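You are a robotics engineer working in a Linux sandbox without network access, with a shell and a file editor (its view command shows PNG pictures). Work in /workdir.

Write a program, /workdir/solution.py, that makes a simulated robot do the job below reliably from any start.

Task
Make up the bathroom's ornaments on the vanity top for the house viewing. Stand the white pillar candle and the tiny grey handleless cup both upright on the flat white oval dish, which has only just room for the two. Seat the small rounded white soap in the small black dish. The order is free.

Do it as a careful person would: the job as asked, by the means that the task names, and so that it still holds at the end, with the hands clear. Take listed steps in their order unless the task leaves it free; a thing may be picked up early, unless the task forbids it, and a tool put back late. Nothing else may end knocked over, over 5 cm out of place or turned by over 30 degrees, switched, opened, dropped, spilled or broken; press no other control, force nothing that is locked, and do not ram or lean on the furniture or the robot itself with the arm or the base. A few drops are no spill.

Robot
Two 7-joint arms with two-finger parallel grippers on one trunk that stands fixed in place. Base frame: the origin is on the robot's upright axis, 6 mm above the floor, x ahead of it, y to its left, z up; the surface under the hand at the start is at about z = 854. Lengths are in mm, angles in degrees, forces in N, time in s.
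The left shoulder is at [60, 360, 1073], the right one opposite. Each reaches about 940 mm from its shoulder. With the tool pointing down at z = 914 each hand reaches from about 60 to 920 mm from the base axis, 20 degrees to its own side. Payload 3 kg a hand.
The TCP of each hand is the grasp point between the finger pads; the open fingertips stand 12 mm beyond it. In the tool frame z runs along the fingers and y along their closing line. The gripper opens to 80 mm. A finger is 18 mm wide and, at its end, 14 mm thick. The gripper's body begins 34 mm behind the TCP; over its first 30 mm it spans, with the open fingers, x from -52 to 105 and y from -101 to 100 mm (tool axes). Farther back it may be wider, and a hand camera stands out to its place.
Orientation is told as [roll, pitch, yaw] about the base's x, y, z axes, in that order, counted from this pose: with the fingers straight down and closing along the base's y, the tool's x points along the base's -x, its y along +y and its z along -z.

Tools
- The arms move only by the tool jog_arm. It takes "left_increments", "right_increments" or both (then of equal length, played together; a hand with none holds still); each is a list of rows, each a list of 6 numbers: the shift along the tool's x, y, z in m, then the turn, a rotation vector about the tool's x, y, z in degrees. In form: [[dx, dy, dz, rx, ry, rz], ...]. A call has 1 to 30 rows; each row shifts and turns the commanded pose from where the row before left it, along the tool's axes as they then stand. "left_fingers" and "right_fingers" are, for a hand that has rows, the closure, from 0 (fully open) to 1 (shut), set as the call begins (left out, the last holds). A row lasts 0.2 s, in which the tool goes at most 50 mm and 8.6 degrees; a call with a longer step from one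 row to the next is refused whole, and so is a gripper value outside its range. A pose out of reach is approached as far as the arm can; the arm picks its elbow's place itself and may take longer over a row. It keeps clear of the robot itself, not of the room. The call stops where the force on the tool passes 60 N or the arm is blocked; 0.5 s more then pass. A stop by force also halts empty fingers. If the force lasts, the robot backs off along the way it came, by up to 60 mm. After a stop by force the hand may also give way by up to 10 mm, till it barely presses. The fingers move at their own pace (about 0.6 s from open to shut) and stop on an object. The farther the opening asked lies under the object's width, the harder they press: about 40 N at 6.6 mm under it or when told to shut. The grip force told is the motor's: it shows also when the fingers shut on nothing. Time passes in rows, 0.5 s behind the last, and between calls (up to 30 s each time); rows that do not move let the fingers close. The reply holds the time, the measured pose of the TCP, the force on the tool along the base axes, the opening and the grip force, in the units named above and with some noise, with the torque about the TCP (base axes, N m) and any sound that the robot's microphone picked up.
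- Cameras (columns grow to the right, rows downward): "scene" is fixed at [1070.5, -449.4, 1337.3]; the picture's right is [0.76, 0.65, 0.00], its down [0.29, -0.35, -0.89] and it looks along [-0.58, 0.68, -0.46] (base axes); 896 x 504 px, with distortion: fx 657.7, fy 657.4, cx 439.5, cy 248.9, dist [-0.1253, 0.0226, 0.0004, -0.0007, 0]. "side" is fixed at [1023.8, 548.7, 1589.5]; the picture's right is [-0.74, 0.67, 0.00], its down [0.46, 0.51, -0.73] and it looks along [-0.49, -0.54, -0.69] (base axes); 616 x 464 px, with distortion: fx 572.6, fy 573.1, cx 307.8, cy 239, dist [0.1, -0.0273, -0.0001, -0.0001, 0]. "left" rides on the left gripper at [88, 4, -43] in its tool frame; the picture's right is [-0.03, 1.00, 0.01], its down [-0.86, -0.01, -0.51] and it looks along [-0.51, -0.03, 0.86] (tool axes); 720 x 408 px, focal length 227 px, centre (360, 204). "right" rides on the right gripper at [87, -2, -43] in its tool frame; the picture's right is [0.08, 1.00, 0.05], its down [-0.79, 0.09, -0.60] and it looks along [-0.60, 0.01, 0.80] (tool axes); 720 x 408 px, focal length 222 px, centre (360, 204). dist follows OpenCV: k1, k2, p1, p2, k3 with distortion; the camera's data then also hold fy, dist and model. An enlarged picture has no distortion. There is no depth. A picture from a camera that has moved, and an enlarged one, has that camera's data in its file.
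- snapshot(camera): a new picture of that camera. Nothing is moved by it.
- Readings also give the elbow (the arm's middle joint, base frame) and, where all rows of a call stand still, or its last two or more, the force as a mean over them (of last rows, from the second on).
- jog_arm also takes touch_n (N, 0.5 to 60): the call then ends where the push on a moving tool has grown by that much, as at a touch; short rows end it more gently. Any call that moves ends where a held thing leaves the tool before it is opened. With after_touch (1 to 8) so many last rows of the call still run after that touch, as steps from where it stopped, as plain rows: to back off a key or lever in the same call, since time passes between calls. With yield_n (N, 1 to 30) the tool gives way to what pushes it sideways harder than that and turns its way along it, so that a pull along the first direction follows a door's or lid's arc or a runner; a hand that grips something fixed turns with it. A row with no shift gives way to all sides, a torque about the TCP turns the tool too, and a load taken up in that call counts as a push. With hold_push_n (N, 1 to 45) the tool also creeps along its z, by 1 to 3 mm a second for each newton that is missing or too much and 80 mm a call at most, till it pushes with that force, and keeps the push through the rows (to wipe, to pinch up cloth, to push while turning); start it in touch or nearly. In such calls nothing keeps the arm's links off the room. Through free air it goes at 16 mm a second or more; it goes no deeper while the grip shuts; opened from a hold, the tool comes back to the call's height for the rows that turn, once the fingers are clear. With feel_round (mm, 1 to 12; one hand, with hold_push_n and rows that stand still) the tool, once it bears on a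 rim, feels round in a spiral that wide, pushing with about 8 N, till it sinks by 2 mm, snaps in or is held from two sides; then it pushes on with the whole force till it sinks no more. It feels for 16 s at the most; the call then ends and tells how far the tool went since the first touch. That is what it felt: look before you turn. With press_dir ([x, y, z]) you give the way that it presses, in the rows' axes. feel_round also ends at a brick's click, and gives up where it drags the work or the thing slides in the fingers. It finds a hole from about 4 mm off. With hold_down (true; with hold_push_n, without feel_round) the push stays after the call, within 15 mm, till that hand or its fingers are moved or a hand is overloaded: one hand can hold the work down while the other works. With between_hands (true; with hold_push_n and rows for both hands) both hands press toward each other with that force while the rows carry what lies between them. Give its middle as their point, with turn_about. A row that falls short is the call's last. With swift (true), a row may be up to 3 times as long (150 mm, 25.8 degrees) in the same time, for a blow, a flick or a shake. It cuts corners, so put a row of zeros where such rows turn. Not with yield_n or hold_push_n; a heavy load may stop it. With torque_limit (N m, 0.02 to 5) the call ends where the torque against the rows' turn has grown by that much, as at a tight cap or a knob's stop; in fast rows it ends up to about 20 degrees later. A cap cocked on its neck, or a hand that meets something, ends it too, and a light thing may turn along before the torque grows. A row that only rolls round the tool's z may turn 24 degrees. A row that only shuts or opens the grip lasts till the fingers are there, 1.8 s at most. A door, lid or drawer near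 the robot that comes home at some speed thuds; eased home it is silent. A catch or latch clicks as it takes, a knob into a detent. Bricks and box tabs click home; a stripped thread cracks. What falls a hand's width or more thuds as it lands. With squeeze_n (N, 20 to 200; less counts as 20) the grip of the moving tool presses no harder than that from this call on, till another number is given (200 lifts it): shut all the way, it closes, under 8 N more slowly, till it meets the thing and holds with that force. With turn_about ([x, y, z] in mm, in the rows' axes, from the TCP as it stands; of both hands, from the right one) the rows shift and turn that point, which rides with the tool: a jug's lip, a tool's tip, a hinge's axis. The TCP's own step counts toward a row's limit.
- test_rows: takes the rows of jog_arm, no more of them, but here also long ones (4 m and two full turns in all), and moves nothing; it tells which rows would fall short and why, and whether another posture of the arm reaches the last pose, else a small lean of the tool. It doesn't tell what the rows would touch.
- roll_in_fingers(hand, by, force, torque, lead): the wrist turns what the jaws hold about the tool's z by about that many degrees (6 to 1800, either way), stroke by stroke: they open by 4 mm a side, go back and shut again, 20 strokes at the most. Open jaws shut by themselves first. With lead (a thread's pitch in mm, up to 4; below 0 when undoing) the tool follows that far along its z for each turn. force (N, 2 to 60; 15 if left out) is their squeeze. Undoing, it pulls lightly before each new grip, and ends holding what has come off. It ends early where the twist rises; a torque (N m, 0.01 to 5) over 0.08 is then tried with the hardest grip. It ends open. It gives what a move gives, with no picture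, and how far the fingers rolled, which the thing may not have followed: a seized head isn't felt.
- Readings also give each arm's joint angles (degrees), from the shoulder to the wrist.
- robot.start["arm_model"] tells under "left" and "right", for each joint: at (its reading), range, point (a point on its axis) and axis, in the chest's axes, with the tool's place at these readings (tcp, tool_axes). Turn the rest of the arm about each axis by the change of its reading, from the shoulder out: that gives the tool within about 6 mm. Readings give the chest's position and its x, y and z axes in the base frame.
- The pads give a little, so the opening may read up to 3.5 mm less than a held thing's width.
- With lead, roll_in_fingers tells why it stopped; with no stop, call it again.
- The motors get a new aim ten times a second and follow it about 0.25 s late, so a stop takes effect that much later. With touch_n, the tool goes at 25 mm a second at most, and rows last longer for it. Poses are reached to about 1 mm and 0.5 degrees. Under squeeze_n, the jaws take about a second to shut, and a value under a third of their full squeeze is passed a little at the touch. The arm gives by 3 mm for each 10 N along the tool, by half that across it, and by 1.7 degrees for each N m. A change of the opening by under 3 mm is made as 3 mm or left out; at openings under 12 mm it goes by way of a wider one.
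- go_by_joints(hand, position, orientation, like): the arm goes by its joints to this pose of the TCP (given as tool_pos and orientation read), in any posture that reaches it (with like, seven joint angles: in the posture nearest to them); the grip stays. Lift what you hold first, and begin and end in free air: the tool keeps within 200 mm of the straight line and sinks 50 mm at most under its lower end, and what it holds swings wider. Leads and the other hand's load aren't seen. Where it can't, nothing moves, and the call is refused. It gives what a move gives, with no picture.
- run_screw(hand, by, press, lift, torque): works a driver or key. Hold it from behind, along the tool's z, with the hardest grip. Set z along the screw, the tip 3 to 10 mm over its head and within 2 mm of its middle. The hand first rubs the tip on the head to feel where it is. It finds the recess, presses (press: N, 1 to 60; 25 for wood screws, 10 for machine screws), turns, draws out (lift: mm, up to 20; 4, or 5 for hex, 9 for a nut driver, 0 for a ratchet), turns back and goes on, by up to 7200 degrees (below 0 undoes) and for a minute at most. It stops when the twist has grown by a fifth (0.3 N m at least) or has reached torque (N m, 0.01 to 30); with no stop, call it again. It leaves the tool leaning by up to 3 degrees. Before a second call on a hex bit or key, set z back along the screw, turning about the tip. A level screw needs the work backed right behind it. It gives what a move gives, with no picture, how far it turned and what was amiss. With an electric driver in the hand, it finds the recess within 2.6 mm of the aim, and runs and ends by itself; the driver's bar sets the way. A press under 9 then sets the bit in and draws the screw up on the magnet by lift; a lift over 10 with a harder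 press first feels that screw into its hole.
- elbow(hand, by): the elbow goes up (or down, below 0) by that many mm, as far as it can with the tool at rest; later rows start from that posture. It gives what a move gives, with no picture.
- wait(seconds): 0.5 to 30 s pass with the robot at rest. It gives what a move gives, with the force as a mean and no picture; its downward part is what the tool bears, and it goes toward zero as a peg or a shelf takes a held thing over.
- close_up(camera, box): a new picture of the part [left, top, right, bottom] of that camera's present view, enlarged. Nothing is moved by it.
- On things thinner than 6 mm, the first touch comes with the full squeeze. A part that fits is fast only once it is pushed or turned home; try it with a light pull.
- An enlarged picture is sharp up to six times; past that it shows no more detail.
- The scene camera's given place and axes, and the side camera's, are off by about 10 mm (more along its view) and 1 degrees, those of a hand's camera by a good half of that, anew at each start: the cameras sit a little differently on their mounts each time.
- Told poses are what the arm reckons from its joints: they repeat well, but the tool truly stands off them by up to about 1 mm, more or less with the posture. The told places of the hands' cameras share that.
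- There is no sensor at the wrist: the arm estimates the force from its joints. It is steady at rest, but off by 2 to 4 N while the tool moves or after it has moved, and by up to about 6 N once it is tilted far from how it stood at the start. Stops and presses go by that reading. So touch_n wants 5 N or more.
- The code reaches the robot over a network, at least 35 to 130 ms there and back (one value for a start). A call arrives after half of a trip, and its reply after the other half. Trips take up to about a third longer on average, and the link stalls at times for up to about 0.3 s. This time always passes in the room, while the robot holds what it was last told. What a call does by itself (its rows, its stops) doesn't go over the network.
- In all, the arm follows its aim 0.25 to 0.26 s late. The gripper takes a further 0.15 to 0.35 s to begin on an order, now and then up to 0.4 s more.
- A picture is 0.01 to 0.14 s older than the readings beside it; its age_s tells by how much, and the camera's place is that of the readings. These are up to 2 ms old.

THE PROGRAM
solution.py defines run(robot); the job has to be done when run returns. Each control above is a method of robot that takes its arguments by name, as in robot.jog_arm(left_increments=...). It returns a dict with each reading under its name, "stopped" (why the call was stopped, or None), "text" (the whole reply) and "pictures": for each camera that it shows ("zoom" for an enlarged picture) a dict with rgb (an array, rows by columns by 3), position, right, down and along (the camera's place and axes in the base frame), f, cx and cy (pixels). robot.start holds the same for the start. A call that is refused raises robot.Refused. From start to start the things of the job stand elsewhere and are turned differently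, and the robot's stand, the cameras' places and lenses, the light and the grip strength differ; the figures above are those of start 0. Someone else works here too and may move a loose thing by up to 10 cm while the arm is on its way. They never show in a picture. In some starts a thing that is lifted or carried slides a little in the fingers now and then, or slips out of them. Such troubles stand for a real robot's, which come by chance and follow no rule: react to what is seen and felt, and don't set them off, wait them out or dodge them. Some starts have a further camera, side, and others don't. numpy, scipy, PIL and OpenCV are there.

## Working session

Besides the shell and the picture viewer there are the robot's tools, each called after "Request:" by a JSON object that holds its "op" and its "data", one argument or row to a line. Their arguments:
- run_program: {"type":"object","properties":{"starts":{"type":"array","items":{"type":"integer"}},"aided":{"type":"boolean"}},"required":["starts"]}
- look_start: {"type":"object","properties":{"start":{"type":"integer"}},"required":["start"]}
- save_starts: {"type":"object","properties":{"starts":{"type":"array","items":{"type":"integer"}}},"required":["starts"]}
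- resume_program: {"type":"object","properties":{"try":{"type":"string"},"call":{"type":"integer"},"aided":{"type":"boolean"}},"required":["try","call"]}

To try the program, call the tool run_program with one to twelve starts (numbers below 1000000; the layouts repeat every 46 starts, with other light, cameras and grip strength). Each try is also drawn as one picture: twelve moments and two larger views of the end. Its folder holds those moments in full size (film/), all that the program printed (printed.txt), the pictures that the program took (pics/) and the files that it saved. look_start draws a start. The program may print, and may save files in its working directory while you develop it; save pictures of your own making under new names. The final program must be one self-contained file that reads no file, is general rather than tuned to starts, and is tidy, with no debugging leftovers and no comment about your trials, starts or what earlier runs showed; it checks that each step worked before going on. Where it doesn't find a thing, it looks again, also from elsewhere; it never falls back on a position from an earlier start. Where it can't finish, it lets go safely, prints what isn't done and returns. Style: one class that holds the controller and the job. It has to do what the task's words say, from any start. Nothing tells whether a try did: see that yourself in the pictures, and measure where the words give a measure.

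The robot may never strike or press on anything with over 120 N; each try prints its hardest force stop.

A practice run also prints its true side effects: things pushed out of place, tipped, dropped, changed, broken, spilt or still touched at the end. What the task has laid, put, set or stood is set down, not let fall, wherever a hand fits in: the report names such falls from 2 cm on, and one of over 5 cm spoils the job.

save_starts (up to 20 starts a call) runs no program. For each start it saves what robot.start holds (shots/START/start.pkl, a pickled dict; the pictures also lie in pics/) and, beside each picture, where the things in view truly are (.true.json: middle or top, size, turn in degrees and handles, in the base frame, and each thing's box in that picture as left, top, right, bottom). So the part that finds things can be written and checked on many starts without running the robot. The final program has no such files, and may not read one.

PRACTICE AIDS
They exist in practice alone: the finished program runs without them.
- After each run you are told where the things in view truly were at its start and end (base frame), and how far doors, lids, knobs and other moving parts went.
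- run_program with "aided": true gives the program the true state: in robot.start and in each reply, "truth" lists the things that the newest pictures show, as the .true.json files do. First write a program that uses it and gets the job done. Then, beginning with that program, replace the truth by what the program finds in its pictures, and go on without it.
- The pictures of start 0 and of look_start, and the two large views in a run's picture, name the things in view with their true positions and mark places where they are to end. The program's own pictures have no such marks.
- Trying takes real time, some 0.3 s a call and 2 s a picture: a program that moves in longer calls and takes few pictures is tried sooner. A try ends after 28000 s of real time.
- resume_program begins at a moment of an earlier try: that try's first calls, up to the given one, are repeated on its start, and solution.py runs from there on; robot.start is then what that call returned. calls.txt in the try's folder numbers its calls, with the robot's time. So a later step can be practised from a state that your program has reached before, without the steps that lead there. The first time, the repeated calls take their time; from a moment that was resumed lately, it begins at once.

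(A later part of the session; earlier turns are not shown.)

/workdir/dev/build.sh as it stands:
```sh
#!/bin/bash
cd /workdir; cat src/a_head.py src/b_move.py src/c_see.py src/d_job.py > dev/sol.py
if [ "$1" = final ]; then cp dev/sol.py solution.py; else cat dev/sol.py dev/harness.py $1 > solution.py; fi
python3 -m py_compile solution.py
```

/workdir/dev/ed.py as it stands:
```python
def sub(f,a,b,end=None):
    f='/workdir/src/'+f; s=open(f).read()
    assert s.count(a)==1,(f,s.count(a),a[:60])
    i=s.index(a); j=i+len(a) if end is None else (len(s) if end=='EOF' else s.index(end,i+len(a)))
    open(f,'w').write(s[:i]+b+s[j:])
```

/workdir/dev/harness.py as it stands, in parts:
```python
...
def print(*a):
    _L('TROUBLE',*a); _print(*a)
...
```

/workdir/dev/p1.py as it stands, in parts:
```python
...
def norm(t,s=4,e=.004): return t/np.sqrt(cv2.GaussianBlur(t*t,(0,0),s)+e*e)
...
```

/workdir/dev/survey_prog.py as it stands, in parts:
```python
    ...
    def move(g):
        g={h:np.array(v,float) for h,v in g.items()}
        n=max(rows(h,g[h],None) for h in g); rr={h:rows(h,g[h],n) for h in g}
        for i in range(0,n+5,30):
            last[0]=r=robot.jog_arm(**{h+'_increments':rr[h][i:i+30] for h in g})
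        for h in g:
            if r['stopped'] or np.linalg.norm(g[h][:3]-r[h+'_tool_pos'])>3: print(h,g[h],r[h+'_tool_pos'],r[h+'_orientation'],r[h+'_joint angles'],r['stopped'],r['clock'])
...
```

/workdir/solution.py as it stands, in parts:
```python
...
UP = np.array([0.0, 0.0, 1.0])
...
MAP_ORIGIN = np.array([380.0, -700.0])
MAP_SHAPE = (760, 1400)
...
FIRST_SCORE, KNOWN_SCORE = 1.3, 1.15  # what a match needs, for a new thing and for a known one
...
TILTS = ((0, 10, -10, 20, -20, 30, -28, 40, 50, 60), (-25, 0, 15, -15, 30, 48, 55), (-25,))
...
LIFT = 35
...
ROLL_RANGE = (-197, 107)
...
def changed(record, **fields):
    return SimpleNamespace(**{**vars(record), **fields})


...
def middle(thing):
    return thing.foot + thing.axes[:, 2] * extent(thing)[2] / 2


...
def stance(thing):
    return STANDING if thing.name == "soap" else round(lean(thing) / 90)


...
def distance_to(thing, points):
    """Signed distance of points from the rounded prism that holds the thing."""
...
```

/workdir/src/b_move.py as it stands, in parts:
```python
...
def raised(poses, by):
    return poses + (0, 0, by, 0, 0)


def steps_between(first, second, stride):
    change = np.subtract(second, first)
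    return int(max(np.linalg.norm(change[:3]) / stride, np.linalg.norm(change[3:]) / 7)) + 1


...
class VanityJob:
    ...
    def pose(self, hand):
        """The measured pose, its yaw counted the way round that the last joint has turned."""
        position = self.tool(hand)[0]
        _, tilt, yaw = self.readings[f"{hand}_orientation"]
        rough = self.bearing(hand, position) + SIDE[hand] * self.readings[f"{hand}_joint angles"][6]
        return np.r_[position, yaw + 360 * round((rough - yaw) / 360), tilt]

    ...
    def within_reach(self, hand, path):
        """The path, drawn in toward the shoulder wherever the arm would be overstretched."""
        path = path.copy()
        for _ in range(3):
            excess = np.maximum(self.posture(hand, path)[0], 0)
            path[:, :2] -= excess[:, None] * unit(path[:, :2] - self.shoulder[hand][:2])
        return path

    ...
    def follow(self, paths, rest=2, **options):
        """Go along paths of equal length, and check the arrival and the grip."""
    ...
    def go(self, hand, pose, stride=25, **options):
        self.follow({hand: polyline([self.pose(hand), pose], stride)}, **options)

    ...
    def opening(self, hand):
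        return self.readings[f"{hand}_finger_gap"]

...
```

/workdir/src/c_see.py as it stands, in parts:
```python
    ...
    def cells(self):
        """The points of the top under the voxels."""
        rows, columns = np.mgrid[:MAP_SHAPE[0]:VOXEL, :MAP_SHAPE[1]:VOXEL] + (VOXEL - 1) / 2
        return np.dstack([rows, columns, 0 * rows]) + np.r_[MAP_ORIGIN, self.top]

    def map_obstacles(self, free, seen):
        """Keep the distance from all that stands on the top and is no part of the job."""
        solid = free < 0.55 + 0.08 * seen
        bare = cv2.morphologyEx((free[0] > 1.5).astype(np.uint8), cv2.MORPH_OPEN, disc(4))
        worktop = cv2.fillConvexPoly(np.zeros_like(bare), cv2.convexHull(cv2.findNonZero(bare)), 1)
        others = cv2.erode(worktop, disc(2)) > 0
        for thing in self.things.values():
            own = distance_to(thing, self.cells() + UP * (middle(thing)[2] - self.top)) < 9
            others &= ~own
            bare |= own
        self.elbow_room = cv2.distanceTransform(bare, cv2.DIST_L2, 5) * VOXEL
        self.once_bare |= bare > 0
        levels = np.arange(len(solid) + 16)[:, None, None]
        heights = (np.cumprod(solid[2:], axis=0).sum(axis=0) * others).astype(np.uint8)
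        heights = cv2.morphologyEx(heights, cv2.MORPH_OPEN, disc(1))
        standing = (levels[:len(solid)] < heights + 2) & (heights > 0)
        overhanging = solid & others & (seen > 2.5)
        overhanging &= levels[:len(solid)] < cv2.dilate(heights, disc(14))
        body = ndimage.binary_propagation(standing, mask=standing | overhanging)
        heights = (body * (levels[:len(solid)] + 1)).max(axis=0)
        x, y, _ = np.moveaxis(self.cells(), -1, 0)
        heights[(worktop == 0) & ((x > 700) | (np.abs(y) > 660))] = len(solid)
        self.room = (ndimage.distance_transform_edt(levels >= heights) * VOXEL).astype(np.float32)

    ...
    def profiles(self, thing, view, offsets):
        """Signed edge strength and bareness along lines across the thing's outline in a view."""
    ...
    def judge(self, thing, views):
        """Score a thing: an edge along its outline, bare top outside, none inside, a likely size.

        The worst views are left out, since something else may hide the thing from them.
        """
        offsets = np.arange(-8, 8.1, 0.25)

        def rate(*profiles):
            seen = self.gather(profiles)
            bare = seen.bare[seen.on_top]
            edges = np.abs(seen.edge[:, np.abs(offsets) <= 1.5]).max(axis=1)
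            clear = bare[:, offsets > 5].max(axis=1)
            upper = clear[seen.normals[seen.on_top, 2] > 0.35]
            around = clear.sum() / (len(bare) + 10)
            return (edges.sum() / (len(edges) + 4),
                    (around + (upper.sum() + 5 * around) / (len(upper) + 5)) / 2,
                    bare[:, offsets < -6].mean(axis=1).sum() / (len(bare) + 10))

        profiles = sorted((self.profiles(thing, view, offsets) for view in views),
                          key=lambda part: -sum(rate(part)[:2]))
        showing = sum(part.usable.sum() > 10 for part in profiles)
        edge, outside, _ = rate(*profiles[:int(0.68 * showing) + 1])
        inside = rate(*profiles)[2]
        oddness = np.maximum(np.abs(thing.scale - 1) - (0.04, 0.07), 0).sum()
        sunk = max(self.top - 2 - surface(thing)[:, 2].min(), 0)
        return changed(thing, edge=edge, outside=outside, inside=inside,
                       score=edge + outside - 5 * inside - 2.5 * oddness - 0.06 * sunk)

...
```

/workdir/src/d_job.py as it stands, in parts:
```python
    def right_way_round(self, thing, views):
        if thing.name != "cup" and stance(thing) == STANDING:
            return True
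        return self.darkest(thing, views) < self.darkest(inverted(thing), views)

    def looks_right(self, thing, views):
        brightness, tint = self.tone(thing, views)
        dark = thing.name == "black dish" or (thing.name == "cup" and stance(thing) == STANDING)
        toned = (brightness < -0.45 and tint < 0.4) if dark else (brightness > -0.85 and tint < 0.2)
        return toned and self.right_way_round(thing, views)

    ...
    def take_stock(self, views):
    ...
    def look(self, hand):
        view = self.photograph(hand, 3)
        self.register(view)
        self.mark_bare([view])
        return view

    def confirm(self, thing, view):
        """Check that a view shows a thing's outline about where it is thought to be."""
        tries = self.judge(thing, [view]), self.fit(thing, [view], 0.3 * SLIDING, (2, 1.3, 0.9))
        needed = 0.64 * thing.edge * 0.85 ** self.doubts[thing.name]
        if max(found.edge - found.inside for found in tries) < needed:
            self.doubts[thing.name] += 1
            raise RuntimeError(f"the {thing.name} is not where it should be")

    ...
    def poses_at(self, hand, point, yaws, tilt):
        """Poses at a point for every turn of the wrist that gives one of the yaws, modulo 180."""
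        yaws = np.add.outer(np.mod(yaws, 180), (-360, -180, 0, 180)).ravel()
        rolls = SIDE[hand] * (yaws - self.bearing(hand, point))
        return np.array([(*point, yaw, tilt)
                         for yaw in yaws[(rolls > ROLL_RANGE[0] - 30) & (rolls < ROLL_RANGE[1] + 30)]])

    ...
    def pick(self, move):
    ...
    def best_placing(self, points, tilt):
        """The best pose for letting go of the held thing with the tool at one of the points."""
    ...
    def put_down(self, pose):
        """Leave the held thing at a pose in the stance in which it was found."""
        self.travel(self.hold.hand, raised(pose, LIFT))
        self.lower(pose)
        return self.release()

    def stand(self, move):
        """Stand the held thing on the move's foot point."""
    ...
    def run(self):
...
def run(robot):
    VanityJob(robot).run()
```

```bash
cd /workdir && cat src/d_job.py
```

```text
    def right_way_round(self, thing, views):
        if thing.name != "cup" and stance(thing) == STANDING:
            return True
        return self.darkest(thing, views) < self.darkest(inverted(thing), views)

    def looks_right(self, thing, views):
        brightness, tint = self.tone(thing, views)
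        dark = thing.name == "black dish" or (thing.name == "cup" and stance(thing) == STANDING)
        toned = (brightness < -0.45 and tint < 0.4) if dark else (brightness > -0.85 and tint < 0.2)
        return toned and self.right_way_round(thing, views)

    def measure(self, thing, views):
        """Fit a thing of known size, which may stand on a dish or lean on its rim."""
        if "dish" in thing.name:
            return self.fit(thing, views, SLIDING)
        if thing.name == "soap":
            return self.fit(thing, views, LEVEL)
        thing = self.fit(self.fit(thing, views, ANYHOW), views, ANYHOW)
        if lean(thing) > 3:
            return thing
        return self.fit(changed(thing, axes=np.eye(3)), views, LEVEL, (1.3, 0.9, 0.9))

    def search(self, name, views, share):
        """The good matches for a thing anywhere on the top, standing or else fallen over."""
        model = make_thing(name, (0, 0, 0), np.eye(3), self.sizes.get(name, (1, 1)))
        a, b, height = extent(model)
        yaws = [turn(UP * yaw) for yaw in range(0, 180, 15)]
        stances = [[changed(model, axes=axes) for axes in (yaws if a > b else yaws[:1])]]
        if name in ("candle", "cup"):
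            rings = SHAPES[name][0]
            taper = np.degrees((rings[2][1] - rings[1][1]) / height)
            for way in (1, -1):
                tipped = [axes @ turn((0, way * (90 - taper), 0)) for axes in yaws]
                stances.append([changed(model, axes=axes,
                                        foot=UP * rings[1][1] - axes[:, 2] * (1, 1, 0) * height / 2)
                                for axes in tipped])
        if name == "cup":
            stances.append([inverted(model)])
        known = name in self.sizes
        if known and name in HOMES:
            stances = [models + [changed(model, foot=model.foot + UP * 1.5 * DISH_FLOOR)
                                 for model in models] for models in stances]
        allowed = (self.cells()[..., 0] < 1020) & (self.once_bare if known else True)
        for other in self.things.values():
            if ("dish" in other.name) == ("dish" in name):
                allowed &= distance_to(other, self.cells() + UP * (middle(other)[2] - self.top)) > 12
        found = [self.measure(thing, views) if known else self.fit(thing, views, UNMEASURED)
                 for models in stances for thing in self.candidates(models, views, share, allowed)]
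        return [thing for thing in found if thing.score > (KNOWN_SCORE if known else FIRST_SCORE)
                and self.looks_right(thing, views)]

    def survey(self, shift):
        """Look at the top from all round; find the things and map the rest."""
        self.park()
        views = []
        for row in SURVEY:
            for right, left in zip(row, row[::-1]):
                goals = {hand: np.array([x - abs(shift), -SIDE[hand] * (y - shift), SURVEY_Z,
                                         -SIDE[hand] * yaw, tilt])
                         for hand, (x, y, yaw, tilt) in (("left", left), ("right", right))}
                self.glide(goals, 5)
                views += [self.photograph(hand) for hand in SIDE]
        self.take_stock(views)

    def take_stock(self, views):
        if self.pattern is None:
            self.calibrate(views, 45)
        self.calibrate(views, 6)
        self.pattern = [(0, 0) for _ in LAYERS]
        self.mark_bare(views)
        free, seen = self.carve(views, TALLEST)
        for name, thing in list(self.things.items()):
            found = self.measure(thing, views)
            stayed = (np.linalg.norm(middle(found) - middle(thing)) < 8 and found.score > KNOWN_SCORE
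                      and self.right_way_round(found, views))
            self.note(name, found if stayed else None)
            self.doubts[name] *= stayed
        for _ in range(3):  # once a thing is known, those that it partly hides are found better
            matches = [thing for name in SHAPES if name not in self.things
                       for thing in self.search(name, views, free / (seen + 0.1))]
            for thing in sorted(matches, key=lambda thing: -thing.score):
                if not any(exclude(thing, other) for other in self.things.values()):
                    self.note(thing.name, thing)
        self.map_obstacles(free, seen)

    def note(self, name, thing):
        self.things.pop(name, None)
        if thing:
            self.things[name] = thing
            self.sizes[name] = thing.scale

    def look(self, hand):
        view = self.photograph(hand, 3)
        self.register(view)
        self.mark_bare([view])
        return view

    def confirm(self, thing, view):
        """Check that a view shows a thing's outline about where it is thought to be."""
        tries = self.judge(thing, [view]), self.fit(thing, [view], 0.3 * SLIDING, (2, 1.3, 0.9))
        needed = 0.64 * thing.edge * 0.85 ** self.doubts[thing.name]
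        if max(found.edge - found.inside for found in tries) < needed:
            self.doubts[thing.name] += 1
            raise RuntimeError(f"the {thing.name} is not where it should be")

    # ---- Planning ----

    def risk(self, hand, poses, opening, things, target=None, load=None):
        """A cost for each pose that grows as the robot nears anything; infinite where it can't be.

        The fingers, but not the rest of the hand, may touch the target.
        """
        overreach, able, arm = self.posture(hand, poses)
        cost = np.where(able & (overreach < 1), (np.maximum(overreach + 25, 0) / 10) ** 2, np.inf)
        ok = np.isfinite(cost)
        balls = np.vstack([HAND_BALLS * (1, SIDE[hand], 1, 1), finger_balls(opening)])
        if load:
            balls = np.vstack([balls, np.pad(surface(load, 8), ((0, 0), (0, 1)))])
        centres = poses[ok, None, :3] + balls[:, :3] @ frames(poses)[ok].transpose(0, 2, 1)
        centres = np.concatenate([centres, arm[ok]], axis=1)
        radii = np.r_[balls[:, 3], ARM_BALLS[:, 4]]
        room = ndimage.map_coordinates(self.room, np.moveaxis(self.voxels(centres), -1, 0),
                                       order=1, mode="nearest")
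        parked = np.linalg.norm(centres[..., :2] - (PARK[0], -SIDE[hand] * PARK[1]), axis=-1) - 120
        gaps = [(room - radii - 2) / 2, 2 * (centres[..., 2] - self.top - radii),
                np.maximum(parked, SURVEY_Z - 20 - centres[..., 2]) - radii]
        gaps += [distance_to(thing, centres) - radii for thing in things if thing is not target]
        if target:
            gaps.append((distance_to(target, centres) - radii)[:, :len(HAND_BALLS)])
        for gap in gaps:
            gap = gap.min(axis=1)
            cost[ok] += np.where(gap > 1, 20 * np.exp(-np.maximum(gap, 0) / 3.5), np.inf)
        return cost

    def clearing(self, things):
        """For each cell of the top, the distance from the nearest thing, obstacle or edge."""
        points = self.cells() + UP * 8
        return np.min([self.elbow_room] + [distance_to(thing, points) for thing in things], axis=0)

    def free_spots(self, room, near, count):
        """Roomy points of the top, well apart and not far from a given one."""
        cells = self.cells()
        worth = np.minimum(room, 110) - 0.2 * np.linalg.norm(cells[..., :2] - near, axis=-1)
        worth[room < 45] = -np.inf
        spots = []
        while len(spots) < count and np.isfinite(worth.max()):
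            spots.append(cells[np.unravel_index(worth.argmax(), worth.shape)])
            worth[np.linalg.norm(cells - spots[-1], axis=-1) < 90] = -np.inf
        return spots

    def poses_at(self, hand, point, yaws, tilt):
        """Poses at a point for every turn of the wrist that gives one of the yaws, modulo 180."""
        yaws = np.add.outer(np.mod(yaws, 180), (-360, -180, 0, 180)).ravel()
        rolls = SIDE[hand] * (yaws - self.bearing(hand, point))
        return np.array([(*point, yaw, tilt)
                         for yaw in yaws[(rolls > ROLL_RANGE[0] - 30) & (rolls < ROLL_RANGE[1] + 30)]])

    def grasps(self, hand, thing, others):
        """For each way to hold a thing: the height of the grip on it, the tilt at which it then
        stands upright, and the poses with their costs."""
        a, b, height = extent(thing)
        lying, shares = stance(thing) == LYING, GRIP_HEIGHTS[thing.name][stance(thing)]
        axis = UP if stance(thing) == STANDING else thing.axes[:, 2]
        lengthwise = thing.axes[:, 2 if lying else 0]
        heading = np.degrees(np.arctan2(lengthwise[1], lengthwise[0]))
        ways = []
        for share, tilt in product(shares, TILTS[stance(thing)]):
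            point = middle(thing) + thing.axes[:, 2] * (share - 0.5) * height + UP * 3 * lying
            poses = self.poses_at(hand, point, heading + np.arange(0, 1 if lying else 180, 10), tilt)
            costs = self.risk(hand, poses, 2 * a + APPROACH_GAP, others, thing)
            costs += (tilt / 25) ** 2 + 10 * (share - shares[0])
            askew = np.radians(poses[:, 3] - heading)
            costs += (a > b) * (1.5 * np.abs(np.sin(2 * askew)) + np.abs(np.sin(askew)))
            held = axis @ frames(poses)
            uprights = np.round(np.degrees(np.arctan2(held[:, 0], -held[:, 2])))
            for upright in np.unique(uprights[np.isfinite(costs)]):
                chosen = (uprights == upright) & np.isfinite(costs)
                ways.append((share * height, upright, poses[chosen], costs[chosen]))
        return ways

    def placings(self, hand, thing, point, tilt, others):
        """The poses at which a thing can be let go with the tool at a point, and their costs."""
        poses = self.poses_at(hand, point, np.arange(0, 180, 10), tilt)
        return poses, self.risk(hand, poses, 2 * extent(thing)[0] + RELEASE_GAP, others,
                                self.things.get(HOMES[thing.name]))

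    def plan_standing(self, thing, foot, others):
        """The cheapest way for one hand to stand a thing on the foot point."""
        best = NO_MOVE
        if any(distance_to(other, foot + np.outer((10, 30, 50), UP)).min() < extent(thing)[0] - 1
               for other in others if other.name in HOMES):
            return best
        for hand in SIDE:
            for height, upright, grasps, grasp_costs in self.grasps(hand, thing, others):
                tilt = np.clip(upright, *STANDING_TILTS)
                if abs(tilt - upright) > SAFE_LEAN or grasp_costs.min() >= best.cost:
                    continue
                places, costs = self.placings(hand, thing, foot + UP * height, tilt, others)
                costs = (np.add.outer(grasp_costs, costs) + abs(tilt - upright) / 5
                         + np.abs(np.subtract.outer(grasps[:, 3], places[:, 3])) / 200)
                if costs.min() < best.cost:
                    best = changed(NO_MOVE, cost=costs.min(), name=thing.name, hand=hand, foot=foot,
                                   grasp=grasps[costs.min(axis=1).argmin()])
        return best

    def plan_righting(self, thing, spots, others):
        """Stand a fallen thing on a free spot, or first lay it there in a better direction."""
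        best = cheapest(self.plan_standing(thing, spot, others) for spot in spots)
        for hand in SIDE:
            ways = self.grasps(hand, thing, others)
            if not ways or best.cost < 2.5 * RELAY_COST:
                continue
            _, _, grasps, costs = min(ways, key=lambda way: way[3].min())
            grasp, spent = grasps[costs.argmin()], costs.min() + RELAY_COST
            height, tilt = grasp[[2, 4]]
            if stance(thing) == UPSIDE_DOWN:
                height, tilt = self.top + extent(thing)[0] + 4, max(TILTS[LYING])
            for spot in spots[:3]:
                places = self.placings(hand, thing, np.r_[spot[:2], height], tilt, others)
                for place, cost in list(zip(*places))[::3]:
                    if spent + cost < best.cost:
                        laid = moved(thing, (grasp[:3], frames(grasp)), (place[:3], frames(place)))
                        cost += spent + self.plan_standing(laid, spot, others).cost
                        best = cheapest([best, changed(NO_MOVE, cost=cost, name=thing.name,
                                                       hand=hand, grasp=grasp, place=place)])
        return best

    def plan_thing(self, thing, others):
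        """The next move of a thing: home, or to a spot from where it can be taken better."""
        spots = self.free_spots(self.clearing(others), (640, 0), 5)
        if stance(thing) != STANDING:
            return self.plan_righting(thing, spots, others)
        home = self.home(thing.name)
        best = changed(self.plan_standing(thing, home, others), final=True)
        for spot in spots:
            if best.cost > RELAY_COST:
                first = self.plan_standing(thing, spot, others)
                onward = self.plan_standing(changed(thing, foot=spot, axes=np.eye(3)), home, others)
                best = cheapest([best, changed(first, cost=first.cost + RELAY_COST + onward.cost)])
        return best

    def plan_next(self, names):
        """The first move of the cheapest order, which also settles the candle's end of its dish."""
        options = []
        for end in self.open_ends():
            self.candle_end, plans = end, {}
            for order in permutations(names):
                moves = []
                for count, name in enumerate(order):
                    done = frozenset(order[:count])
                    if (name, done) not in plans:
                        others = [changed(thing, foot=self.home(other), axes=np.eye(3))
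                                  if other in done else thing
                                  for other, thing in self.things.items() if other != name]
                        plans[name, done] = self.plan_thing(self.things[name], others)
                    moves.append(plans[name, done])
                if np.isfinite(moves[0].cost):
                    options.append(changed(moves[0], cost=sum(min(m.cost, 1000) for m in moves)))
        return cheapest(options)

    def travel(self, hand, goal):
        """Go to a pose by the best way through a lattice: high up if empty, else low over bare top."""
        start, load = self.pose(hand), self.hold and self.hold.thing
        across = unit(np.r_[start[1] - goal[1], goal[0] - start[0], 0, 0, 0])
        levels = np.arange(min(start[2], goal[2]), SURVEY_Z + (80 if load else 10), 20)
        poses = (np.linspace(start, goal, steps_between(start, raised(goal, start[2] - goal[2]), 20) + 1)
                 [:, None, None] + np.arange(-260, 261, 20)[:, None, None] * across).repeat(len(levels), 2)
        poses[..., 2] = levels
        costs = np.reshape([self.risk(hand, stage.reshape(-1, 5), self.opening(hand),
                                      self.things.values(), load=load) for stage in poses],
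                           poses.shape[:3])
        if load:
            beneath = ndimage.map_coordinates(self.clearing(self.things.values()), np.moveaxis(
                self.voxels(poses[..., :3])[..., 1:], -1, 0), order=1)
            costs += (levels - levels[0]) / 10 + 3 * np.exp(-np.maximum(beneath, 0) / 30)
        else:
            costs += np.clip(self.top + 200 - levels, 0, None) / 50
        ends = [(stage, poses.shape[1] // 2, np.abs(levels - pose[2]).argmin())
                for stage, pose in ((0, start), (len(poses) - 1, goal))]
        costs[ends[0][:2]] = np.minimum(costs[ends[0][:2]], 100)
        costs[ends[1]] = 0
        nodes = shortest_way(costs, *ends)
        if not nodes:
            raise RuntimeError(f"there is no clear way for the {hand} hand")
        corners = [start] + [poses[node] for node in nodes[1:-1]] + [goal]
        self.follow({hand: polyline(corners, 15 if load else 36)}, 4)
        with suppress(self.robot.Refused):
            self.readings = self.robot.elbow(hand=hand, by=100)
        self.check_grip()

    # ---- The job ----

    def in_dish(self, name):
        """A thing's foot in the axes of its dish."""
        dish = self.things[HOMES[name]]
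        return (self.things[name].foot - dish.foot) @ dish.axes

    def open_ends(self):
        """The ends of the oval dish (1, -1) that the candle may still take."""
        for name, way in (("candle", 1), ("cup", -1)):
            if self.seated(name):
                return [way * np.sign(self.in_dish(name)[0])]
        return [1, -1]

    def home(self, name):
        """The point of its dish's floor on which a thing is to stand."""
        dish = self.things[HOMES[name]]
        along = self.candle_end * SEATS[name] * extent(dish)[0]
        return dish.foot + dish.axes @ (along, 0, DISH_FLOOR)

    def seated(self, name):
        if name not in self.things or HOMES[name] not in self.things:
            return False
        along, across, _ = self.in_dish(name)
        seat = abs(SEATS[name]) * extent(self.things[HOMES[name]])[0]
        return np.hypot(abs(along) - seat, across) < PLAY[name] and lean(self.things[name]) < 3

    def held(self):
        """The held thing in the base frame."""
        return moved(self.hold.thing, BASE, self.tool(self.hold.hand))

    def allow_for_slide(self, view):
        """Follow a held thing that has swung between the pads; a plain sinking is left to touch."""
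        thing, (position, axes) = self.held(), self.tool(self.hold.hand)
        freedom = np.zeros((5, 8))
        freedom[:3, :3] = axes[:, 0], axes[:, 1], 6 * UP
        freedom[3, :6] = 0.12 * np.r_[np.cross(axes[:, 1], middle(thing) - position), axes[:, 1]]
        freedom[4, 6] = 0.01
        found = self.fit(thing, [view], freedom)
        sideways = np.cross(found.foot - thing.foot, thing.axes[:, 2]) @ axes[:, 1]
        if thing.name != "soap" and found.edge > 0.55 and abs(sideways) > 2.3:
            found = moved(self.fit(found, [view], freedom), (position, axes), BASE)
            found.foot[1] = self.hold.thing.foot[1]
            self.hold.thing = changed(found, scale=thing.scale)

    def pick(self, move):
        hand, thing = move.hand, self.things[move.name]
        a, b, height = extent(thing)
        self.park()
        self.set_fingers(hand, 2 * a + APPROACH_GAP)
        self.travel(hand, raised(move.grasp, HOVER))
        self.confirm(thing, self.look(hand))
        self.go(hand, move.grasp, 5, touch_n=12)
        self.confirm(thing, self.look(hand))
        self.set_fingers(hand, 0)
        if not min(2 * b, height) - 9 < self.opening(hand) < 2 * a + 4:
            self.set_fingers(hand, self.opening(hand) + RELEASE_GAP)
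            raise RuntimeError(f"the fingers missed the {thing.name}")
        gripped = moved(self.things.pop(thing.name), self.tool(hand), BASE)
        gripped.foot[1] -= middle(gripped)[1]
        self.hold = SimpleNamespace(hand=hand, thing=gripped, grasp=move.grasp, width=self.opening(hand))
        self.go(hand, raised(move.grasp, LIFT), 8)

    def pose_to_stand(self, foot, yaw):
        """The pose of the tool at which the held thing stands on the foot point."""
        thing = self.hold.thing
        upright = np.degrees(np.arctan2(thing.axes[0, 2], -thing.axes[2, 2]))
        pose = np.r_[foot, yaw, np.clip(upright, *STANDING_TILTS)]
        pose[:3] -= frames(pose) @ thing.foot
        return pose

    def best_placing(self, points, tilt):
        """The best pose for letting go of the held thing with the tool at one of the points."""
        hand, now = self.hold.hand, self.pose(self.hold.hand)
        poses, costs = map(np.concatenate, zip(*(
            self.placings(hand, self.hold.thing, point, tilt, self.things.values())
            for point in points)))
        costs += np.linalg.norm(poses - now, axis=1) / 200
        if np.isinf(costs.min()):
            raise RuntimeError(f"there is no room to set the {self.hold.thing.name} down")
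        return poses[costs.argmin()]

    def lower(self, pose):
        """Sink toward a pose, and a little beyond, till the held thing is felt to stand."""
        hand = self.hold.hand
        for _ in range(6):
            height = self.pose(hand)[2] - pose[2]
            levels = np.r_[np.arange(height - 4, 12, -8), np.arange(min(height - 1, 10), -10, -1.5)]
            if len(levels) == 0:
                break
            touched = self.jog({hand: np.array([raised(pose, z) for z in levels[:30]])}, touch_n=5)
            self.check_grip()
            reached = self.pose(hand)[2] - pose[2]
            if touched and (reached < 1.5 or height - reached < 0.7):
                return True
        return False

    def release(self):
        hand, thing, self.hold = self.hold.hand, self.held(), None
        self.set_fingers(hand, 2 * extent(thing)[0] + RELEASE_GAP)
        self.go(hand, raised(self.pose(hand), HOVER), 10, rest=4)
        return thing

    def put_down(self, pose):
        """Leave the held thing at a pose in the stance in which it was found."""
        self.travel(self.hold.hand, raised(pose, LIFT))
        self.lower(pose)
        return self.release()

    def stand(self, move):
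        """Stand the held thing on the move's foot point."""
        rough = self.pose_to_stand(move.foot, 0)
        yaw = self.best_placing([np.r_[move.foot[:2], rough[2]]], rough[4])[3]
        self.travel(move.hand, raised(self.pose_to_stand(move.foot, yaw), LIFT))
        view = self.look(move.hand)
        self.allow_for_slide(view)
        if move.final:
            self.confirm(self.things[HOMES[move.name]], view)
        pose = self.pose_to_stand(move.foot, yaw)
        self.go(move.hand, raised(pose, LIFT - 3), 8, rest=3)
        if not self.lower(pose):
            raise RuntimeError(f"the {move.name} found nothing to stand on")
        thing = self.release()
        heading = np.degrees(np.arctan2(thing.axes[1, 0], thing.axes[0, 0]))
        return changed(thing, foot=move.foot, axes=turn(UP * heading))

    def transfer(self, move):
        self.pick(move)
        self.things[move.name] = self.stand(move) if move.place is None else self.put_down(move.place)
        self.confirm(self.things[move.name], self.look(move.hand))

    def free_the_hand(self):
        """Set a held thing down on bare top, well away from its dish, or failing that where it is."""
        if not self.hold:
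            return
        hand, grasp = self.hold.hand, self.hold.grasp
        from_dish = distance_to(self.things[HOMES[self.hold.thing.name]], self.cells()) - 90
        room = np.minimum(self.clearing(self.things.values()), from_dish)
        spots = self.free_spots(room, self.pose(hand)[:2], 6) or [grasp]
        try:
            self.go(hand, raised(self.pose(hand), max(grasp[2] + LIFT - self.pose(hand)[2], 0)), 8)
            self.put_down(self.best_placing([np.r_[spot[:2], grasp[2]] for spot in spots], grasp[4]))
        except RuntimeError as trouble:
            print(f"Setting down on the spot: {trouble}.")
            if self.hold:
                self.lower(raised(self.pose(hand), grasp[2] - self.pose(hand)[2]))
                self.release()

    def work(self):
        """Bring things home for as long as all goes as planned; tell whether any could be taken."""
        for count in range(len(HOMES)):
            names = [name for name, dish in HOMES.items()
                     if name in self.things and dish in self.things and not self.seated(name)]
            move = self.plan_next(names) if names else NO_MOVE
            if np.isinf(move.cost):
                return count > 0
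            self.transfer(move)
            if not self.seated(move.name):
                break
        return True

    def run(self):
        idle = 0
        for remaining in reversed(range(ROUNDS)):
            try:
                self.free_the_hand()
                self.survey(SURVEY_SHIFTS[idle])
                if all(map(self.seated, HOMES)) or not remaining:
                    break
                ready = len(self.things) == len(SHAPES) or idle == len(SURVEY_SHIFTS) - 1
                idle = 0 if ready and self.work() else idle + 1
                if idle == len(SURVEY_SHIFTS):
                    break
            except RuntimeError as trouble:
                print(f"Looking again: {trouble}.")
        try:
            self.free_the_hand()
            self.park()
        except RuntimeError as trouble:
            print(f"The hands are not parked: {trouble}.")
        for name, dish in HOMES.items():
            if not self.seated(name):
                missing = [item for item in (name, dish) if item not in self.things]
                print(f"Not done: the {name} is not on the {dish}"
                      + "".join(f"; the {item} was not found" for item in missing) + ".")


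def run(robot):
    VanityJob(robot).run()
```

```bash
cd /workdir && awk 'length>100 {print FILENAME": "FNR": "$0}' src/*.py; cat dev/ed.py; cat dev/harness.py | head -80; python3 -m pyflakes --version 2>&1 | head -1
```

```text
src/b_move.py: 195:         self.follow({hand: self.within_reach(hand, np.linspace(self.pose(hand), goal, count + 1)[1:])
src/c_see.py: 253:         return SimpleNamespace(**{key: np.concatenate([vars(part)[key][part.usable] for part in profiles])
src/c_see.py: 321:         rows, columns = np.clip(around[:, :2] - MAP_ORIGIN, 0, np.subtract(MAP_SHAPE, 1)).astype(int).T
src/c_see.py: 343:                 shades.append(view.shade[rows, columns].min() - np.percentile(view.shade[::9, ::9], 70))
src/d_job.py: 47:                 allowed &= distance_to(other, self.cells() + UP * (middle(other)[2] - self.top)) > 12
src/d_job.py: 75:             stayed = (np.linalg.norm(middle(found) - middle(thing)) < 8 and found.score > KNOWN_SCORE
src/d_job.py: 157:                          for yaw in yaws[(rolls > ROLL_RANGE[0] - 30) & (rolls < ROLL_RANGE[1] + 30)]])
src/d_job.py: 170:             poses = self.poses_at(hand, point, heading + np.arange(0, 1 if lying else 180, 10), tilt)
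src/d_job.py: 263:         """Go to a pose by the best way through a lattice: high up if empty, else low over bare top."""
src/d_job.py: 267:         poses = (np.linspace(start, goal, steps_between(start, raised(goal, start[2] - goal[2]), 20) + 1)
src/d_job.py: 268:                  [:, None, None] + np.arange(-260, 261, 20)[:, None, None] * across).repeat(len(levels), 2)
src/d_job.py: 352:         self.hold = SimpleNamespace(hand=hand, thing=gripped, grasp=move.grasp, width=self.opening(hand))
src/d_job.py: 420:         self.things[move.name] = self.stand(move) if move.place is None else self.put_down(move.place)
src/d_job.py: 424:         """Set a held thing down on bare top, well away from its dish, or failing that where it is."""
src/d_job.py: 433:             self.put_down(self.best_placing([np.r_[spot[:2], grasp[2]] for spot in spots], grasp[4]))
def sub(f,a,b,end=None):
    f='/workdir/src/'+f; s=open(f).read()
    assert s.count(a)==1,(f,s.count(a),a[:60])
    i=s.index(a); j=i+len(a) if end is None else (len(s) if end=='EOF' else s.index(end,i+len(a)))
    open(f,'w').write(s[:i]+b+s[j:])


import pickle as _pk, time as _tm
np.set_printoptions(suppress=True, linewidth=220, precision=1)
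_N={'oval dish':'oval candle dish','black dish':'small soap dish','candle':'pillar candle','cup':'votive cup','soap':'guest soap'}
_f=[None]
def _L(*a):
    print(*a,file=_f[0],flush=True)
def _d(t):
    if t is None: return 'None'
    return f"{t.name} mid {middle(t)} yaw {np.degrees(np.arctan2(t.axes[1,0],t.axes[0,0])):.0f} lean {lean(t):.1f} sc {t.scale[0]:.2f},{t.scale[1]:.2f} e{t.edge:.2f} o{t.outside:.2f} i{t.inside:.2f} s{t.score:.2f}"
class _Rec:
    def __init__(s,r): s.r=r; s.start=r.start; s.Refused=r.Refused; s.log=[]; s.truth={}; s.job=None; s.seen={}; s.up(r.start,False)
    def up(s,rep,say=True):
        for t in rep.get('truth') or []:
            if 'centre' not in t: continue
            if t['name'] not in _N.values():
                k=s.seen.setdefault(t['name'],[])
                if not any(np.linalg.norm(np.subtract(c,t['centre']))<4 for c in k):
                    if k and len(s.log)>118: _L('     T OTHER MOVED',len(s.log),t['name'],k,t['centre'])
                    k.append(t['centre'])
                continue
            o=s.truth.get(t['name']); s.truth[t['name']]=t
            held=s.job and s.job.hold and _N[s.job.hold.thing.name]==t['name']
            if held and 'clock' in rep:
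                h=s.job.hold.hand; R=Rotation.from_euler('xyz',rep[h+'_orientation'],degrees=True).as_matrix()@TOOL_DOWN
                _L('     T held',t['name'],(np.array(t['centre'])-rep[h+'_tool_pos'])@R,'tilt',t.get('tilt'),'z',t.get('foot_top_z'),'belief',middle(s.job.hold.thing))
            elif o and not held and (np.linalg.norm(np.subtract(o['centre'],t['centre']))>1.5 or abs(o.get('tilt',0)-t.get('tilt',0))>1):
                _L('     T MOVED',len(s.log),t['name'],o['centre'],'->',t['centre'],'tilt',t.get('tilt'))
    def __getattr__(s,n):
        def call(**k):
            try: rep=getattr(s.r,n)(**k)
            except s.Refused as e:
                _L('REFUSED',n,e); raise
            s.log.append((n,k,{a:({c:{x:y for x,y in p.items() if x!='rgb'} for c,p in b.items()} if a=='pictures' else b) for a,b in rep.items()}))
            if n=='jog_arm':
                hs=[h for h in SIDE if h+'_increments' in k]
                if len(hs)==1 or rep['stopped']:
                    for h in hs: _L(f"   #{len(s.log)} {rep['clock']} {h[0]} n{len(k[h+'_increments'])}",rep[h+'_tool_pos'],rep[h+'_orientation'],'F',rep[h+'_ft_force'],'gap',rep[h+'_finger_gap'],rep[h+'_grip_force'],(rep['stopped'] or '')[:70],[l for l in rep['text'].split('\n') if not l.startswith(('left','right','chest','clock','stopped'))] or '')
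            if n in('elbow','go_by_joints'):
                h=k['hand']; _L(f"   #{len(s.log)} {rep['clock']} {n} {h[0]}",s.job.readings[h+'_joint angles'],'->',rep[h+'_joint angles'],np.subtract(rep[h+'_tool_pos'],s.job.readings[h+'_tool_pos']),rep['stopped'])
            s.up(rep)
            return rep
        return call
class _Dev(VanityJob):
    def err(s,t):
        u=s.robot.truth.get(_N[t.name]) if t else None
        return f" ERR {middle(t)-u['centre']} tilt {u['tilt']}" if u else ''
    def note(s,name,thing):
        _L('note',name,_d(thing)+s.err(thing)); super().note(name,thing)
    def looks_right(s,t,views):
        r=super().looks_right(t,views); _L('  cand',_d(t),'tone %.2f %.2f'%s.tone(t,views),r); return r
    def confirm(s,t,view):
        r=max(s.judge(t,[view]),s.fit(t,[view],.3*SLIDING,(2,1.3,.9)),key=lambda x:x.edge)
        _L('  CONFIRM',_d(r),'moved',middle(r)-middle(t),s.err(r)); return super().confirm(t,view)
    def take_stock(s,views):
        t=_tm.process_time(); _L('STOCK at',len(s.robot.log)); super().take_stock(views); _L('top',round(s.top,1),'took',round(_tm.process_time()-t),' '.join(f'{n} {bool(s.seated(n))} {s.in_dish(n)}' for n in HOMES if n in s.things and HOMES[n] in s.things))
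    def plan_next(s,names):
        t=_tm.process_time(); m=super().plan_next(names); _L('PLAN',m.name,m.hand,round(m.cost,1),m.grasp,'foot',m.foot,'place',m.place,m.final,'took',round(_tm.process_time()-t)); return m
    def allow_for_slide(s,view):
        b=s.hold.thing; super().allow_for_slide(view)
        if s.hold.thing is not b: _L('  SLIDE',b.foot,'->',s.hold.thing.foot)
    def lower(s,pose):
        r=super().lower(pose); _L('  TOUCH',r,(s.pose(s.hold.hand)-pose)[:3]); return r
    def travel(s,hand,goal):
        s._t=_tm.process_time(); s._tr=True; super().travel(hand,goal)
    def follow(s,paths,*a,**k):
        if getattr(s,'_tr',0):
            s._tr=False; (h,p),=paths.items()
            _L('  ROUTE','load' if s.hold else 'empty','rows',len(p),'len',round(np.linalg.norm(np.diff(p[:,:3],axis=0),axis=1).sum()),'direct',round(np.linalg.norm(p[0,:3]-p[-1,:3])),'rise',round(p[:,2].max()-max(p[0,2],p[-1,2])),'risk',round(s.risk(h,p,s.opening(h),s.things.values(),load=s.hold and s.hold.thing).max(),1),'took',round(_tm.process_time()-s._t,1))
        super().follow(paths,*a,**k)
_print=print
def _L(*a):
    _print(*a,file=_f[0],flush=True)
def print(*a):
    _L('TROUBLE',*a); _print(*a)
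def run(robot):
    _f[0]=open('dev.txt','w')
    r=_Rec(robot); j=r.job=_Dev(r)
    try: j.run()
python3.13: No module named pyflakes
```

```bash
cd /workdir && cp -r src src_bak_$(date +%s) && cat > dev/e_.py <<'EOF'
from ed import sub
sub('b_move.py','''        self.follow({hand: self.within_reach(hand, np.linspace(self.pose(hand), goal, count + 1)[1:])
                     for hand, goal in goals.items()}, rest)
''','''        lines = {hand: np.linspace(self.pose(hand), goals[hand], count + 1)[1:] for hand in goals}
        self.follow({hand: self.within_reach(hand, line) for hand, line in lines.items()}, rest)
''')
sub('c_see.py','''        return SimpleNamespace(**{key: np.concatenate([vars(part)[key][part.usable] for part in profiles])
                                  for key in vars(profiles[0])})
''','''        return SimpleNamespace(**{
            key: np.concatenate([vars(part)[key][part.usable] for part in profiles])
            for key in vars(profiles[0])})
''')
sub('c_see.py','''        rows, columns = np.clip(around[:, :2] - MAP_ORIGIN, 0, np.subtract(MAP_SHAPE, 1)).astype(int).T
''','''        last = np.subtract(MAP_SHAPE, 1)
        rows, columns = np.clip(around[:, :2] - MAP_ORIGIN, 0, last).astype(int).T
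''')
sub('c_see.py','''                shades.append(view.shade[rows, columns].min() - np.percentile(view.shade[::9, ::9], 70))
''','''                light = np.percentile(view.shade[::9, ::9], 70)
                shades.append(view.shade[rows, columns].min() - light)
''')
sub('c_see.py','''        return changed(thing, edge=edge, outside=outside, inside=inside,
''','''        return changed(thing, edge=edge, inside=inside,
''')
sub('c_see.py','''            own = distance_to(thing, self.cells() + UP * (middle(thing)[2] - self.top)) < 9
''','''            own = self.footprint(thing, 9)
''')
sub('c_see.py','''    def map_obstacles(self, free, seen):
''','''    def footprint(self, thing, margin):
        """The cells that lie under a thing or within a margin of it."""
        return distance_to(thing, self.cells() + UP * (middle(thing)[2] - self.top)) < margin

    def map_obstacles(self, free, seen):
''')
sub('d_job.py','''                allowed &= distance_to(other, self.cells() + UP * (middle(other)[2] - self.top)) > 12
''','''                allowed &= ~self.footprint(other, 12)
''')
sub('d_job.py','''            stayed = (np.linalg.norm(middle(found) - middle(thing)) < 8 and found.score > KNOWN_SCORE
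                      and self.right_way_round(found, views))
''','''            stayed = (np.linalg.norm(middle(found) - middle(thing)) < 8
                      and found.score > KNOWN_SCORE and self.right_way_round(found, views))
''')
sub('d_job.py','''        return np.array([(*point, yaw, tilt)
                         for yaw in yaws[(rolls > ROLL_RANGE[0] - 30) & (rolls < ROLL_RANGE[1] + 30)]])
''','''        possible = (rolls > ROLL_RANGE[0] - 30) & (rolls < ROLL_RANGE[1] + 30)
        return np.array([(*point, yaw, tilt) for yaw in yaws[possible]])
''')
sub('d_job.py','''        ways = []
        for share, tilt in product(shares, TILTS[stance(thing)]):
''','''        yaws = heading + np.arange(0, 1 if lying else 180, 10)
        ways = []
        for share, tilt in product(shares, TILTS[stance(thing)]):
''')
sub('d_job.py','''            poses = self.poses_at(hand, point, heading + np.arange(0, 1 if lying else 180, 10), tilt)
''','''            poses = self.poses_at(hand, point, yaws, tilt)
''')
sub('d_job.py','''        """Go to a pose by the best way through a lattice: high up if empty, else low over bare top."""
''','''        """Go to a pose by the best way: high up if the hand is empty, else low over bare top."""
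''')
sub('d_job.py','''        poses = (np.linspace(start, goal, steps_between(start, raised(goal, start[2] - goal[2]), 20) + 1)
                 [:, None, None] + np.arange(-260, 261, 20)[:, None, None] * across).repeat(len(levels), 2)
''','''        stages = steps_between(start, raised(goal, start[2] - goal[2]), 20) + 1
        detours = np.arange(-260, 261, 20)[:, None, None] * across
        poses = (np.linspace(start, goal, stages)[:, None, None] + detours).repeat(len(levels), 2)
''')
sub('d_job.py','''        self.hold = SimpleNamespace(hand=hand, thing=gripped, grasp=move.grasp, width=self.opening(hand))
''','''        self.hold = SimpleNamespace(hand=hand, thing=gripped, grasp=move.grasp,
                                    width=self.opening(hand))
''')
sub('d_job.py','''        self.things[move.name] = self.stand(move) if move.place is None else self.put_down(move.place)
        self.confirm(self.things[move.name], self.look(move.hand))
''','''        thing = self.stand(move) if move.place is None else self.put_down(move.place)
        self.things[move.name] = thing
        self.confirm(thing, self.look(move.hand))
''')
sub('d_job.py','''        """Set a held thing down on bare top, well away from its dish, or failing that where it is."""
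''','''        """Set a held thing down on bare top, well away from its dish, or else where it is."""
''')
sub('d_job.py','''        try:
            self.go(hand, raised(self.pose(hand), max(grasp[2] + LIFT - self.pose(hand)[2], 0)), 8)
            self.put_down(self.best_placing([np.r_[spot[:2], grasp[2]] for spot in spots], grasp[4]))
''','''        points = [np.r_[spot[:2], grasp[2]] for spot in spots]
        try:
            self.go(hand, raised(self.pose(hand), max(grasp[2] + LIFT - self.pose(hand)[2], 0)), 8)
            self.put_down(self.best_placing(points, grasp[4]))
''')
sub('d_job.py','''    def right_way_round(self, thing, views):
''','''    def right_way_round(self, thing, views):
        """Whether the wick or the mouth is at the end at which the match has it."""
''')
sub('d_job.py','''    def looks_right(self, thing, views):
''','''    def looks_right(self, thing, views):
        """Whether a match has the thing's colour: dark or white, and without a tint."""
''')
sub('d_job.py','''    def take_stock(self, views):
''','''    def take_stock(self, views):
        """Measure the things that have stayed in place, and search for the others."""
''')
sub('d_job.py','''    def pick(self, move):
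''','''    def pick(self, move):
        """Grip and lift a thing, looking twice on the way whether it is still there."""
''')
sub('d_job.py','''    def run(self):
''','''    def run(self):
        """Survey and work in turn, till a survey shows everything in place."""
''')
EOF
cd dev && python3 e_.py && cd .. && sed -i 's/ o{t.outside:.2f}//' dev/harness.py && dev/build.sh final && awk 'length>100 {print FILENAME": "FNR": "$0}' solution.py; python3 - <<'EOF'
import ast,re,collections
src=open('/workdir/solution.py').read()
t=ast.parse(src)
names=collections.Counter(re.findall(r'[A-Za-z_]\w*',src))
defs=set()
for n in ast.walk(t):
    if isinstance(n,(ast.FunctionDef,ast.ClassDef)): defs.add(n.name)
for n in t.body:
    if isinstance(n,ast.Assign):
        for x in ast.walk(n.targets[0]):
            if isinstance(x,ast.Name): defs.add(x.id)
    if isinstance(n,(ast.Import,ast.ImportFrom)):
        for a in n.names: defs.add(a.asname or a.name)
used=collections.Counter()
for n in ast.walk(t):
    if isinstance(n,ast.Name) and isinstance(n.ctx,ast.Load): used[n.id]+=1
    if isinstance(n,ast.Attribute) and isinstance(n.ctx,ast.Load): used[n.attr]+=1
print('unused defs',[d for d in defs if not used[d]])
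for f in ast.walk(t):
    if isinstance(f,ast.FunctionDef):
        st={x.id for x in ast.walk(f) if isinstance(x,ast.Name) and isinstance(x.ctx,ast.Store)}|{a.arg for a in f.args.args}
        ld={x.id for x in ast.walk(f) if isinstance(x,ast.Name) and isinstance(x.ctx,ast.Load)}
        u=st-ld-{'_'}
        if u: print(f.name,u)
print([n.name for n in ast.walk(t) if isinstance(n,ast.ClassDef)], len(src.splitlines()))
EOF
grep -n -i -E "truth|open\(|pickle|debug|trial|start [0-9]" solution.py
```

```text
unused defs ['__init__']
['VanityJob'] 1286
```

Request:
{"op": "run_program", "data": {
  "starts": [93,101,110]
}}

```text
start 93: the program ran to its end; ended at 381 s after 531 calls; force stops 0; side effects: none; picture: runs/019_start93/film.png
truly, at the start (base frame, mm): pillar candle middle [763.0, 293.0, 908.0], turned -74.0 degrees; oval candle dish middle [691.0, 155.0, 875.0], turned -36.0 degrees; votive cup middle [700.0, 21.0, 895.0], turned 77.0 degrees; guest soap middle [808.0, -190.0, 888.0], turned 50.0 degrees; guest soap dish top [803.0, -84.0, 873.0], turned 79.0 degrees; body lotion pump bottle pump middle [648.0, -114.0, 1068.0], slid to -0.0 (shut 0.0, open 13.0); body lotion pump bottle middle [640.0, -120.0, 958.0], turned -141.0 degrees; small soap dish middle [803.0, -84.0, 875.0], turned 79.0 degrees
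truly, at the end (base frame, mm): pillar candle middle [710.0, 143.0, 912.0], turned -83.0 degrees; oval candle dish middle [692.0, 155.0, 875.0], turned -36.0 degrees; votive cup middle [668.0, 174.0, 899.0], turned 75.0 degrees; guest soap middle [804.0, -85.0, 892.0], turned 75.0 degrees; guest soap dish top [803.0, -84.0, 873.0], turned 79.0 degrees
truly, parts that move: body lotion pump bottle pump slides from 0 (shut) to 13 (open) mm: -0 at the start, -0 to -0 on the way, -0 at the end; hair dryer switch slides from 0 (shut) to 18 (open) mm: -0 at the start, -0 to -0 on the way, -0 at the end; top left vanity drawer slides from 0 (shut) to 615 (open) mm: 0 at the start, 0 to 0 on the way, 0 at the end; spray bottle trigger turns from 0 (shut) to 20 (open) degrees: -0 at the start, -0 to -0 on the way, -0 at the end; second left vanity drawer slides from 0 (shut) to 615 (open) mm: 0 at the start, 0 to 0 on the way, 0 at the end; top right vanity drawer slides from 0 (shut) to 615 (open) mm: 0 at the start, 0 to 0 on the way, 0 at the end; second right vanity drawer slides from 0 (shut) to 615 (open) mm: 0 at the start, 0 to 0 on the way, 0 at the end
Looking again: the cup is not where it should be.

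start 101: the program ran to its end; ended at 356 s after 538 calls; force stops 0; side effects: none; picture: runs/019_start101/film.png
truly, at the start (base frame, mm): pillar candle middle [663.0, -8.0, 902.0], turned 74.0 degrees; oval candle dish middle [555.0, 85.0, 870.0], turned -116.0 degrees; votive cup middle [748.0, 218.0, 890.0], turned 7.0 degrees; guest soap middle [697.0, -250.0, 883.0], turned -148.0 degrees; guest soap dish top [704.0, -91.0, 868.0], turned -64.0 degrees; toilet roll middle [610.0, 337.0, 913.0], turned 171.0 degrees; small soap dish middle [704.0, -91.0, 870.0], turned -64.0 degrees; measuring jug middle [807.0, 443.0, 936.0], turned -53.0 degrees; hair dryer middle [929.0, -375.0, 894.0], turned 91.0 degrees
truly, at the end (base frame, mm): pillar candle middle [565.0, 106.0, 906.0], turned 75.0 degrees; oval candle dish middle [555.0, 85.0, 870.0], turned -116.0 degrees; votive cup middle [542.0, 59.0, 894.0], turned 10.0 degrees; guest soap middle [704.0, -92.0, 887.0], turned -151.0 degrees; guest soap dish top [704.0, -91.0, 868.0], turned -64.0 degrees; toilet roll middle [610.0, 337.0, 913.0], turned 171.0 degrees
truly, parts that move: spray bottle trigger turns from 0 (shut) to 20 (open) degrees: -0 at the start, -0 to -0 on the way, -0 at the end; hair dryer switch slides from 0 (shut) to 18 (open) mm: -0 at the start, -0 to -0 on the way, -0 at the end; top right vanity drawer slides from 0 (shut) to 615 (open) mm: 0 at the start, 0 to 0 on the way, 0 at the end; top left vanity drawer slides from 0 (shut) to 615 (open) mm: 0 at the start, 0 to 0 on the way, 0 at the end; second left vanity drawer slides from 0 (shut) to 615 (open) mm: 0 at the start, 0 to 0 on the way, 0 at the end; third left vanity drawer slides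 from 0 (shut) to 615 (open) mm: 0 at the start, 0 to 0 on the way, 0 at the end; second right vanity drawer slides from 0 (shut) to 615 (open) mm: 0 at the start, 0 to 0 on the way, 0 at the end
Looking again: the soap is not where it should be.

start 110: the program ran to its end; ended at 391 s after 531 calls; force stops 0; side effects: none; picture: runs/019_start110/film.png
truly, at the start (base frame, mm): pillar candle middle [607.0, 121.0, 889.0], turned -7.0 degrees; oval candle dish middle [776.0, 187.0, 856.0], turned -97.0 degrees; votive cup middle [602.0, -108.0, 876.0], turned -2.0 degrees; guest soap middle [738.0, -422.0, 869.0], turned -169.0 degrees; guest soap dish top [719.0, -38.0, 854.0], turned -171.0 degrees; shampoo cap middle [657.0, -264.0, 1061.0], turned 22.0 degrees; shampoo bottle middle [657.0, -264.0, 958.0], turned 22.0 degrees; small soap dish middle [719.0, -38.0, 856.0], turned -171.0 degrees
truly, at the end (base frame, mm): pillar candle middle [775.0, 164.0, 893.0], turned -8.0 degrees; oval candle dish middle [777.0, 186.0, 856.0], turned -97.0 degrees; votive cup middle [780.0, 216.0, 880.0], turned -23.0 degrees; guest soap middle [718.0, -38.0, 873.0], turned 170.0 degrees; guest soap dish top [718.0, -40.0, 854.0], turned -171.0 degrees; shampoo cap middle [657.0, -264.0, 1061.0], turned 22.0 degrees; fan switch middle [191.0, -817.0, 1183.0], turned to -7.0 degrees (shut -7.0, open 7.0); shampoo bottle middle [657.0, -264.0, 958.0], turned 22.0 degrees
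truly, parts that move: fan switch turns from -7 (shut) to 7 (open) degrees: -7 at the start, -7 to -7 on the way, -7 at the end; hair dryer switch slides from 0 (shut) to 18 (open) mm: -0 at the start, -0 to -0 on the way, -0 at the end; top left vanity drawer slides from 0 (shut) to 615 (open) mm: 0 at the start, 0 to 0 on the way, 0 at the end; second left vanity drawer slides from 0 (shut) to 615 (open) mm: 0 at the start, 0 to 0 on the way, 0 at the end; top right vanity drawer slides from 0 (shut) to 615 (open) mm: 0 at the start, 0 to 0 on the way, 0 at the end; second right vanity drawer slides from 0 (shut) to 615 (open) mm: 0 at the start, 0 to 0 on the way, 0 at the end; third left vanity drawer slides from 0 (shut) to 615 (open) mm: 0 at the start, 0 to 0 on the way, 0 at the end
Looking again: the candle is not where it should be.
```

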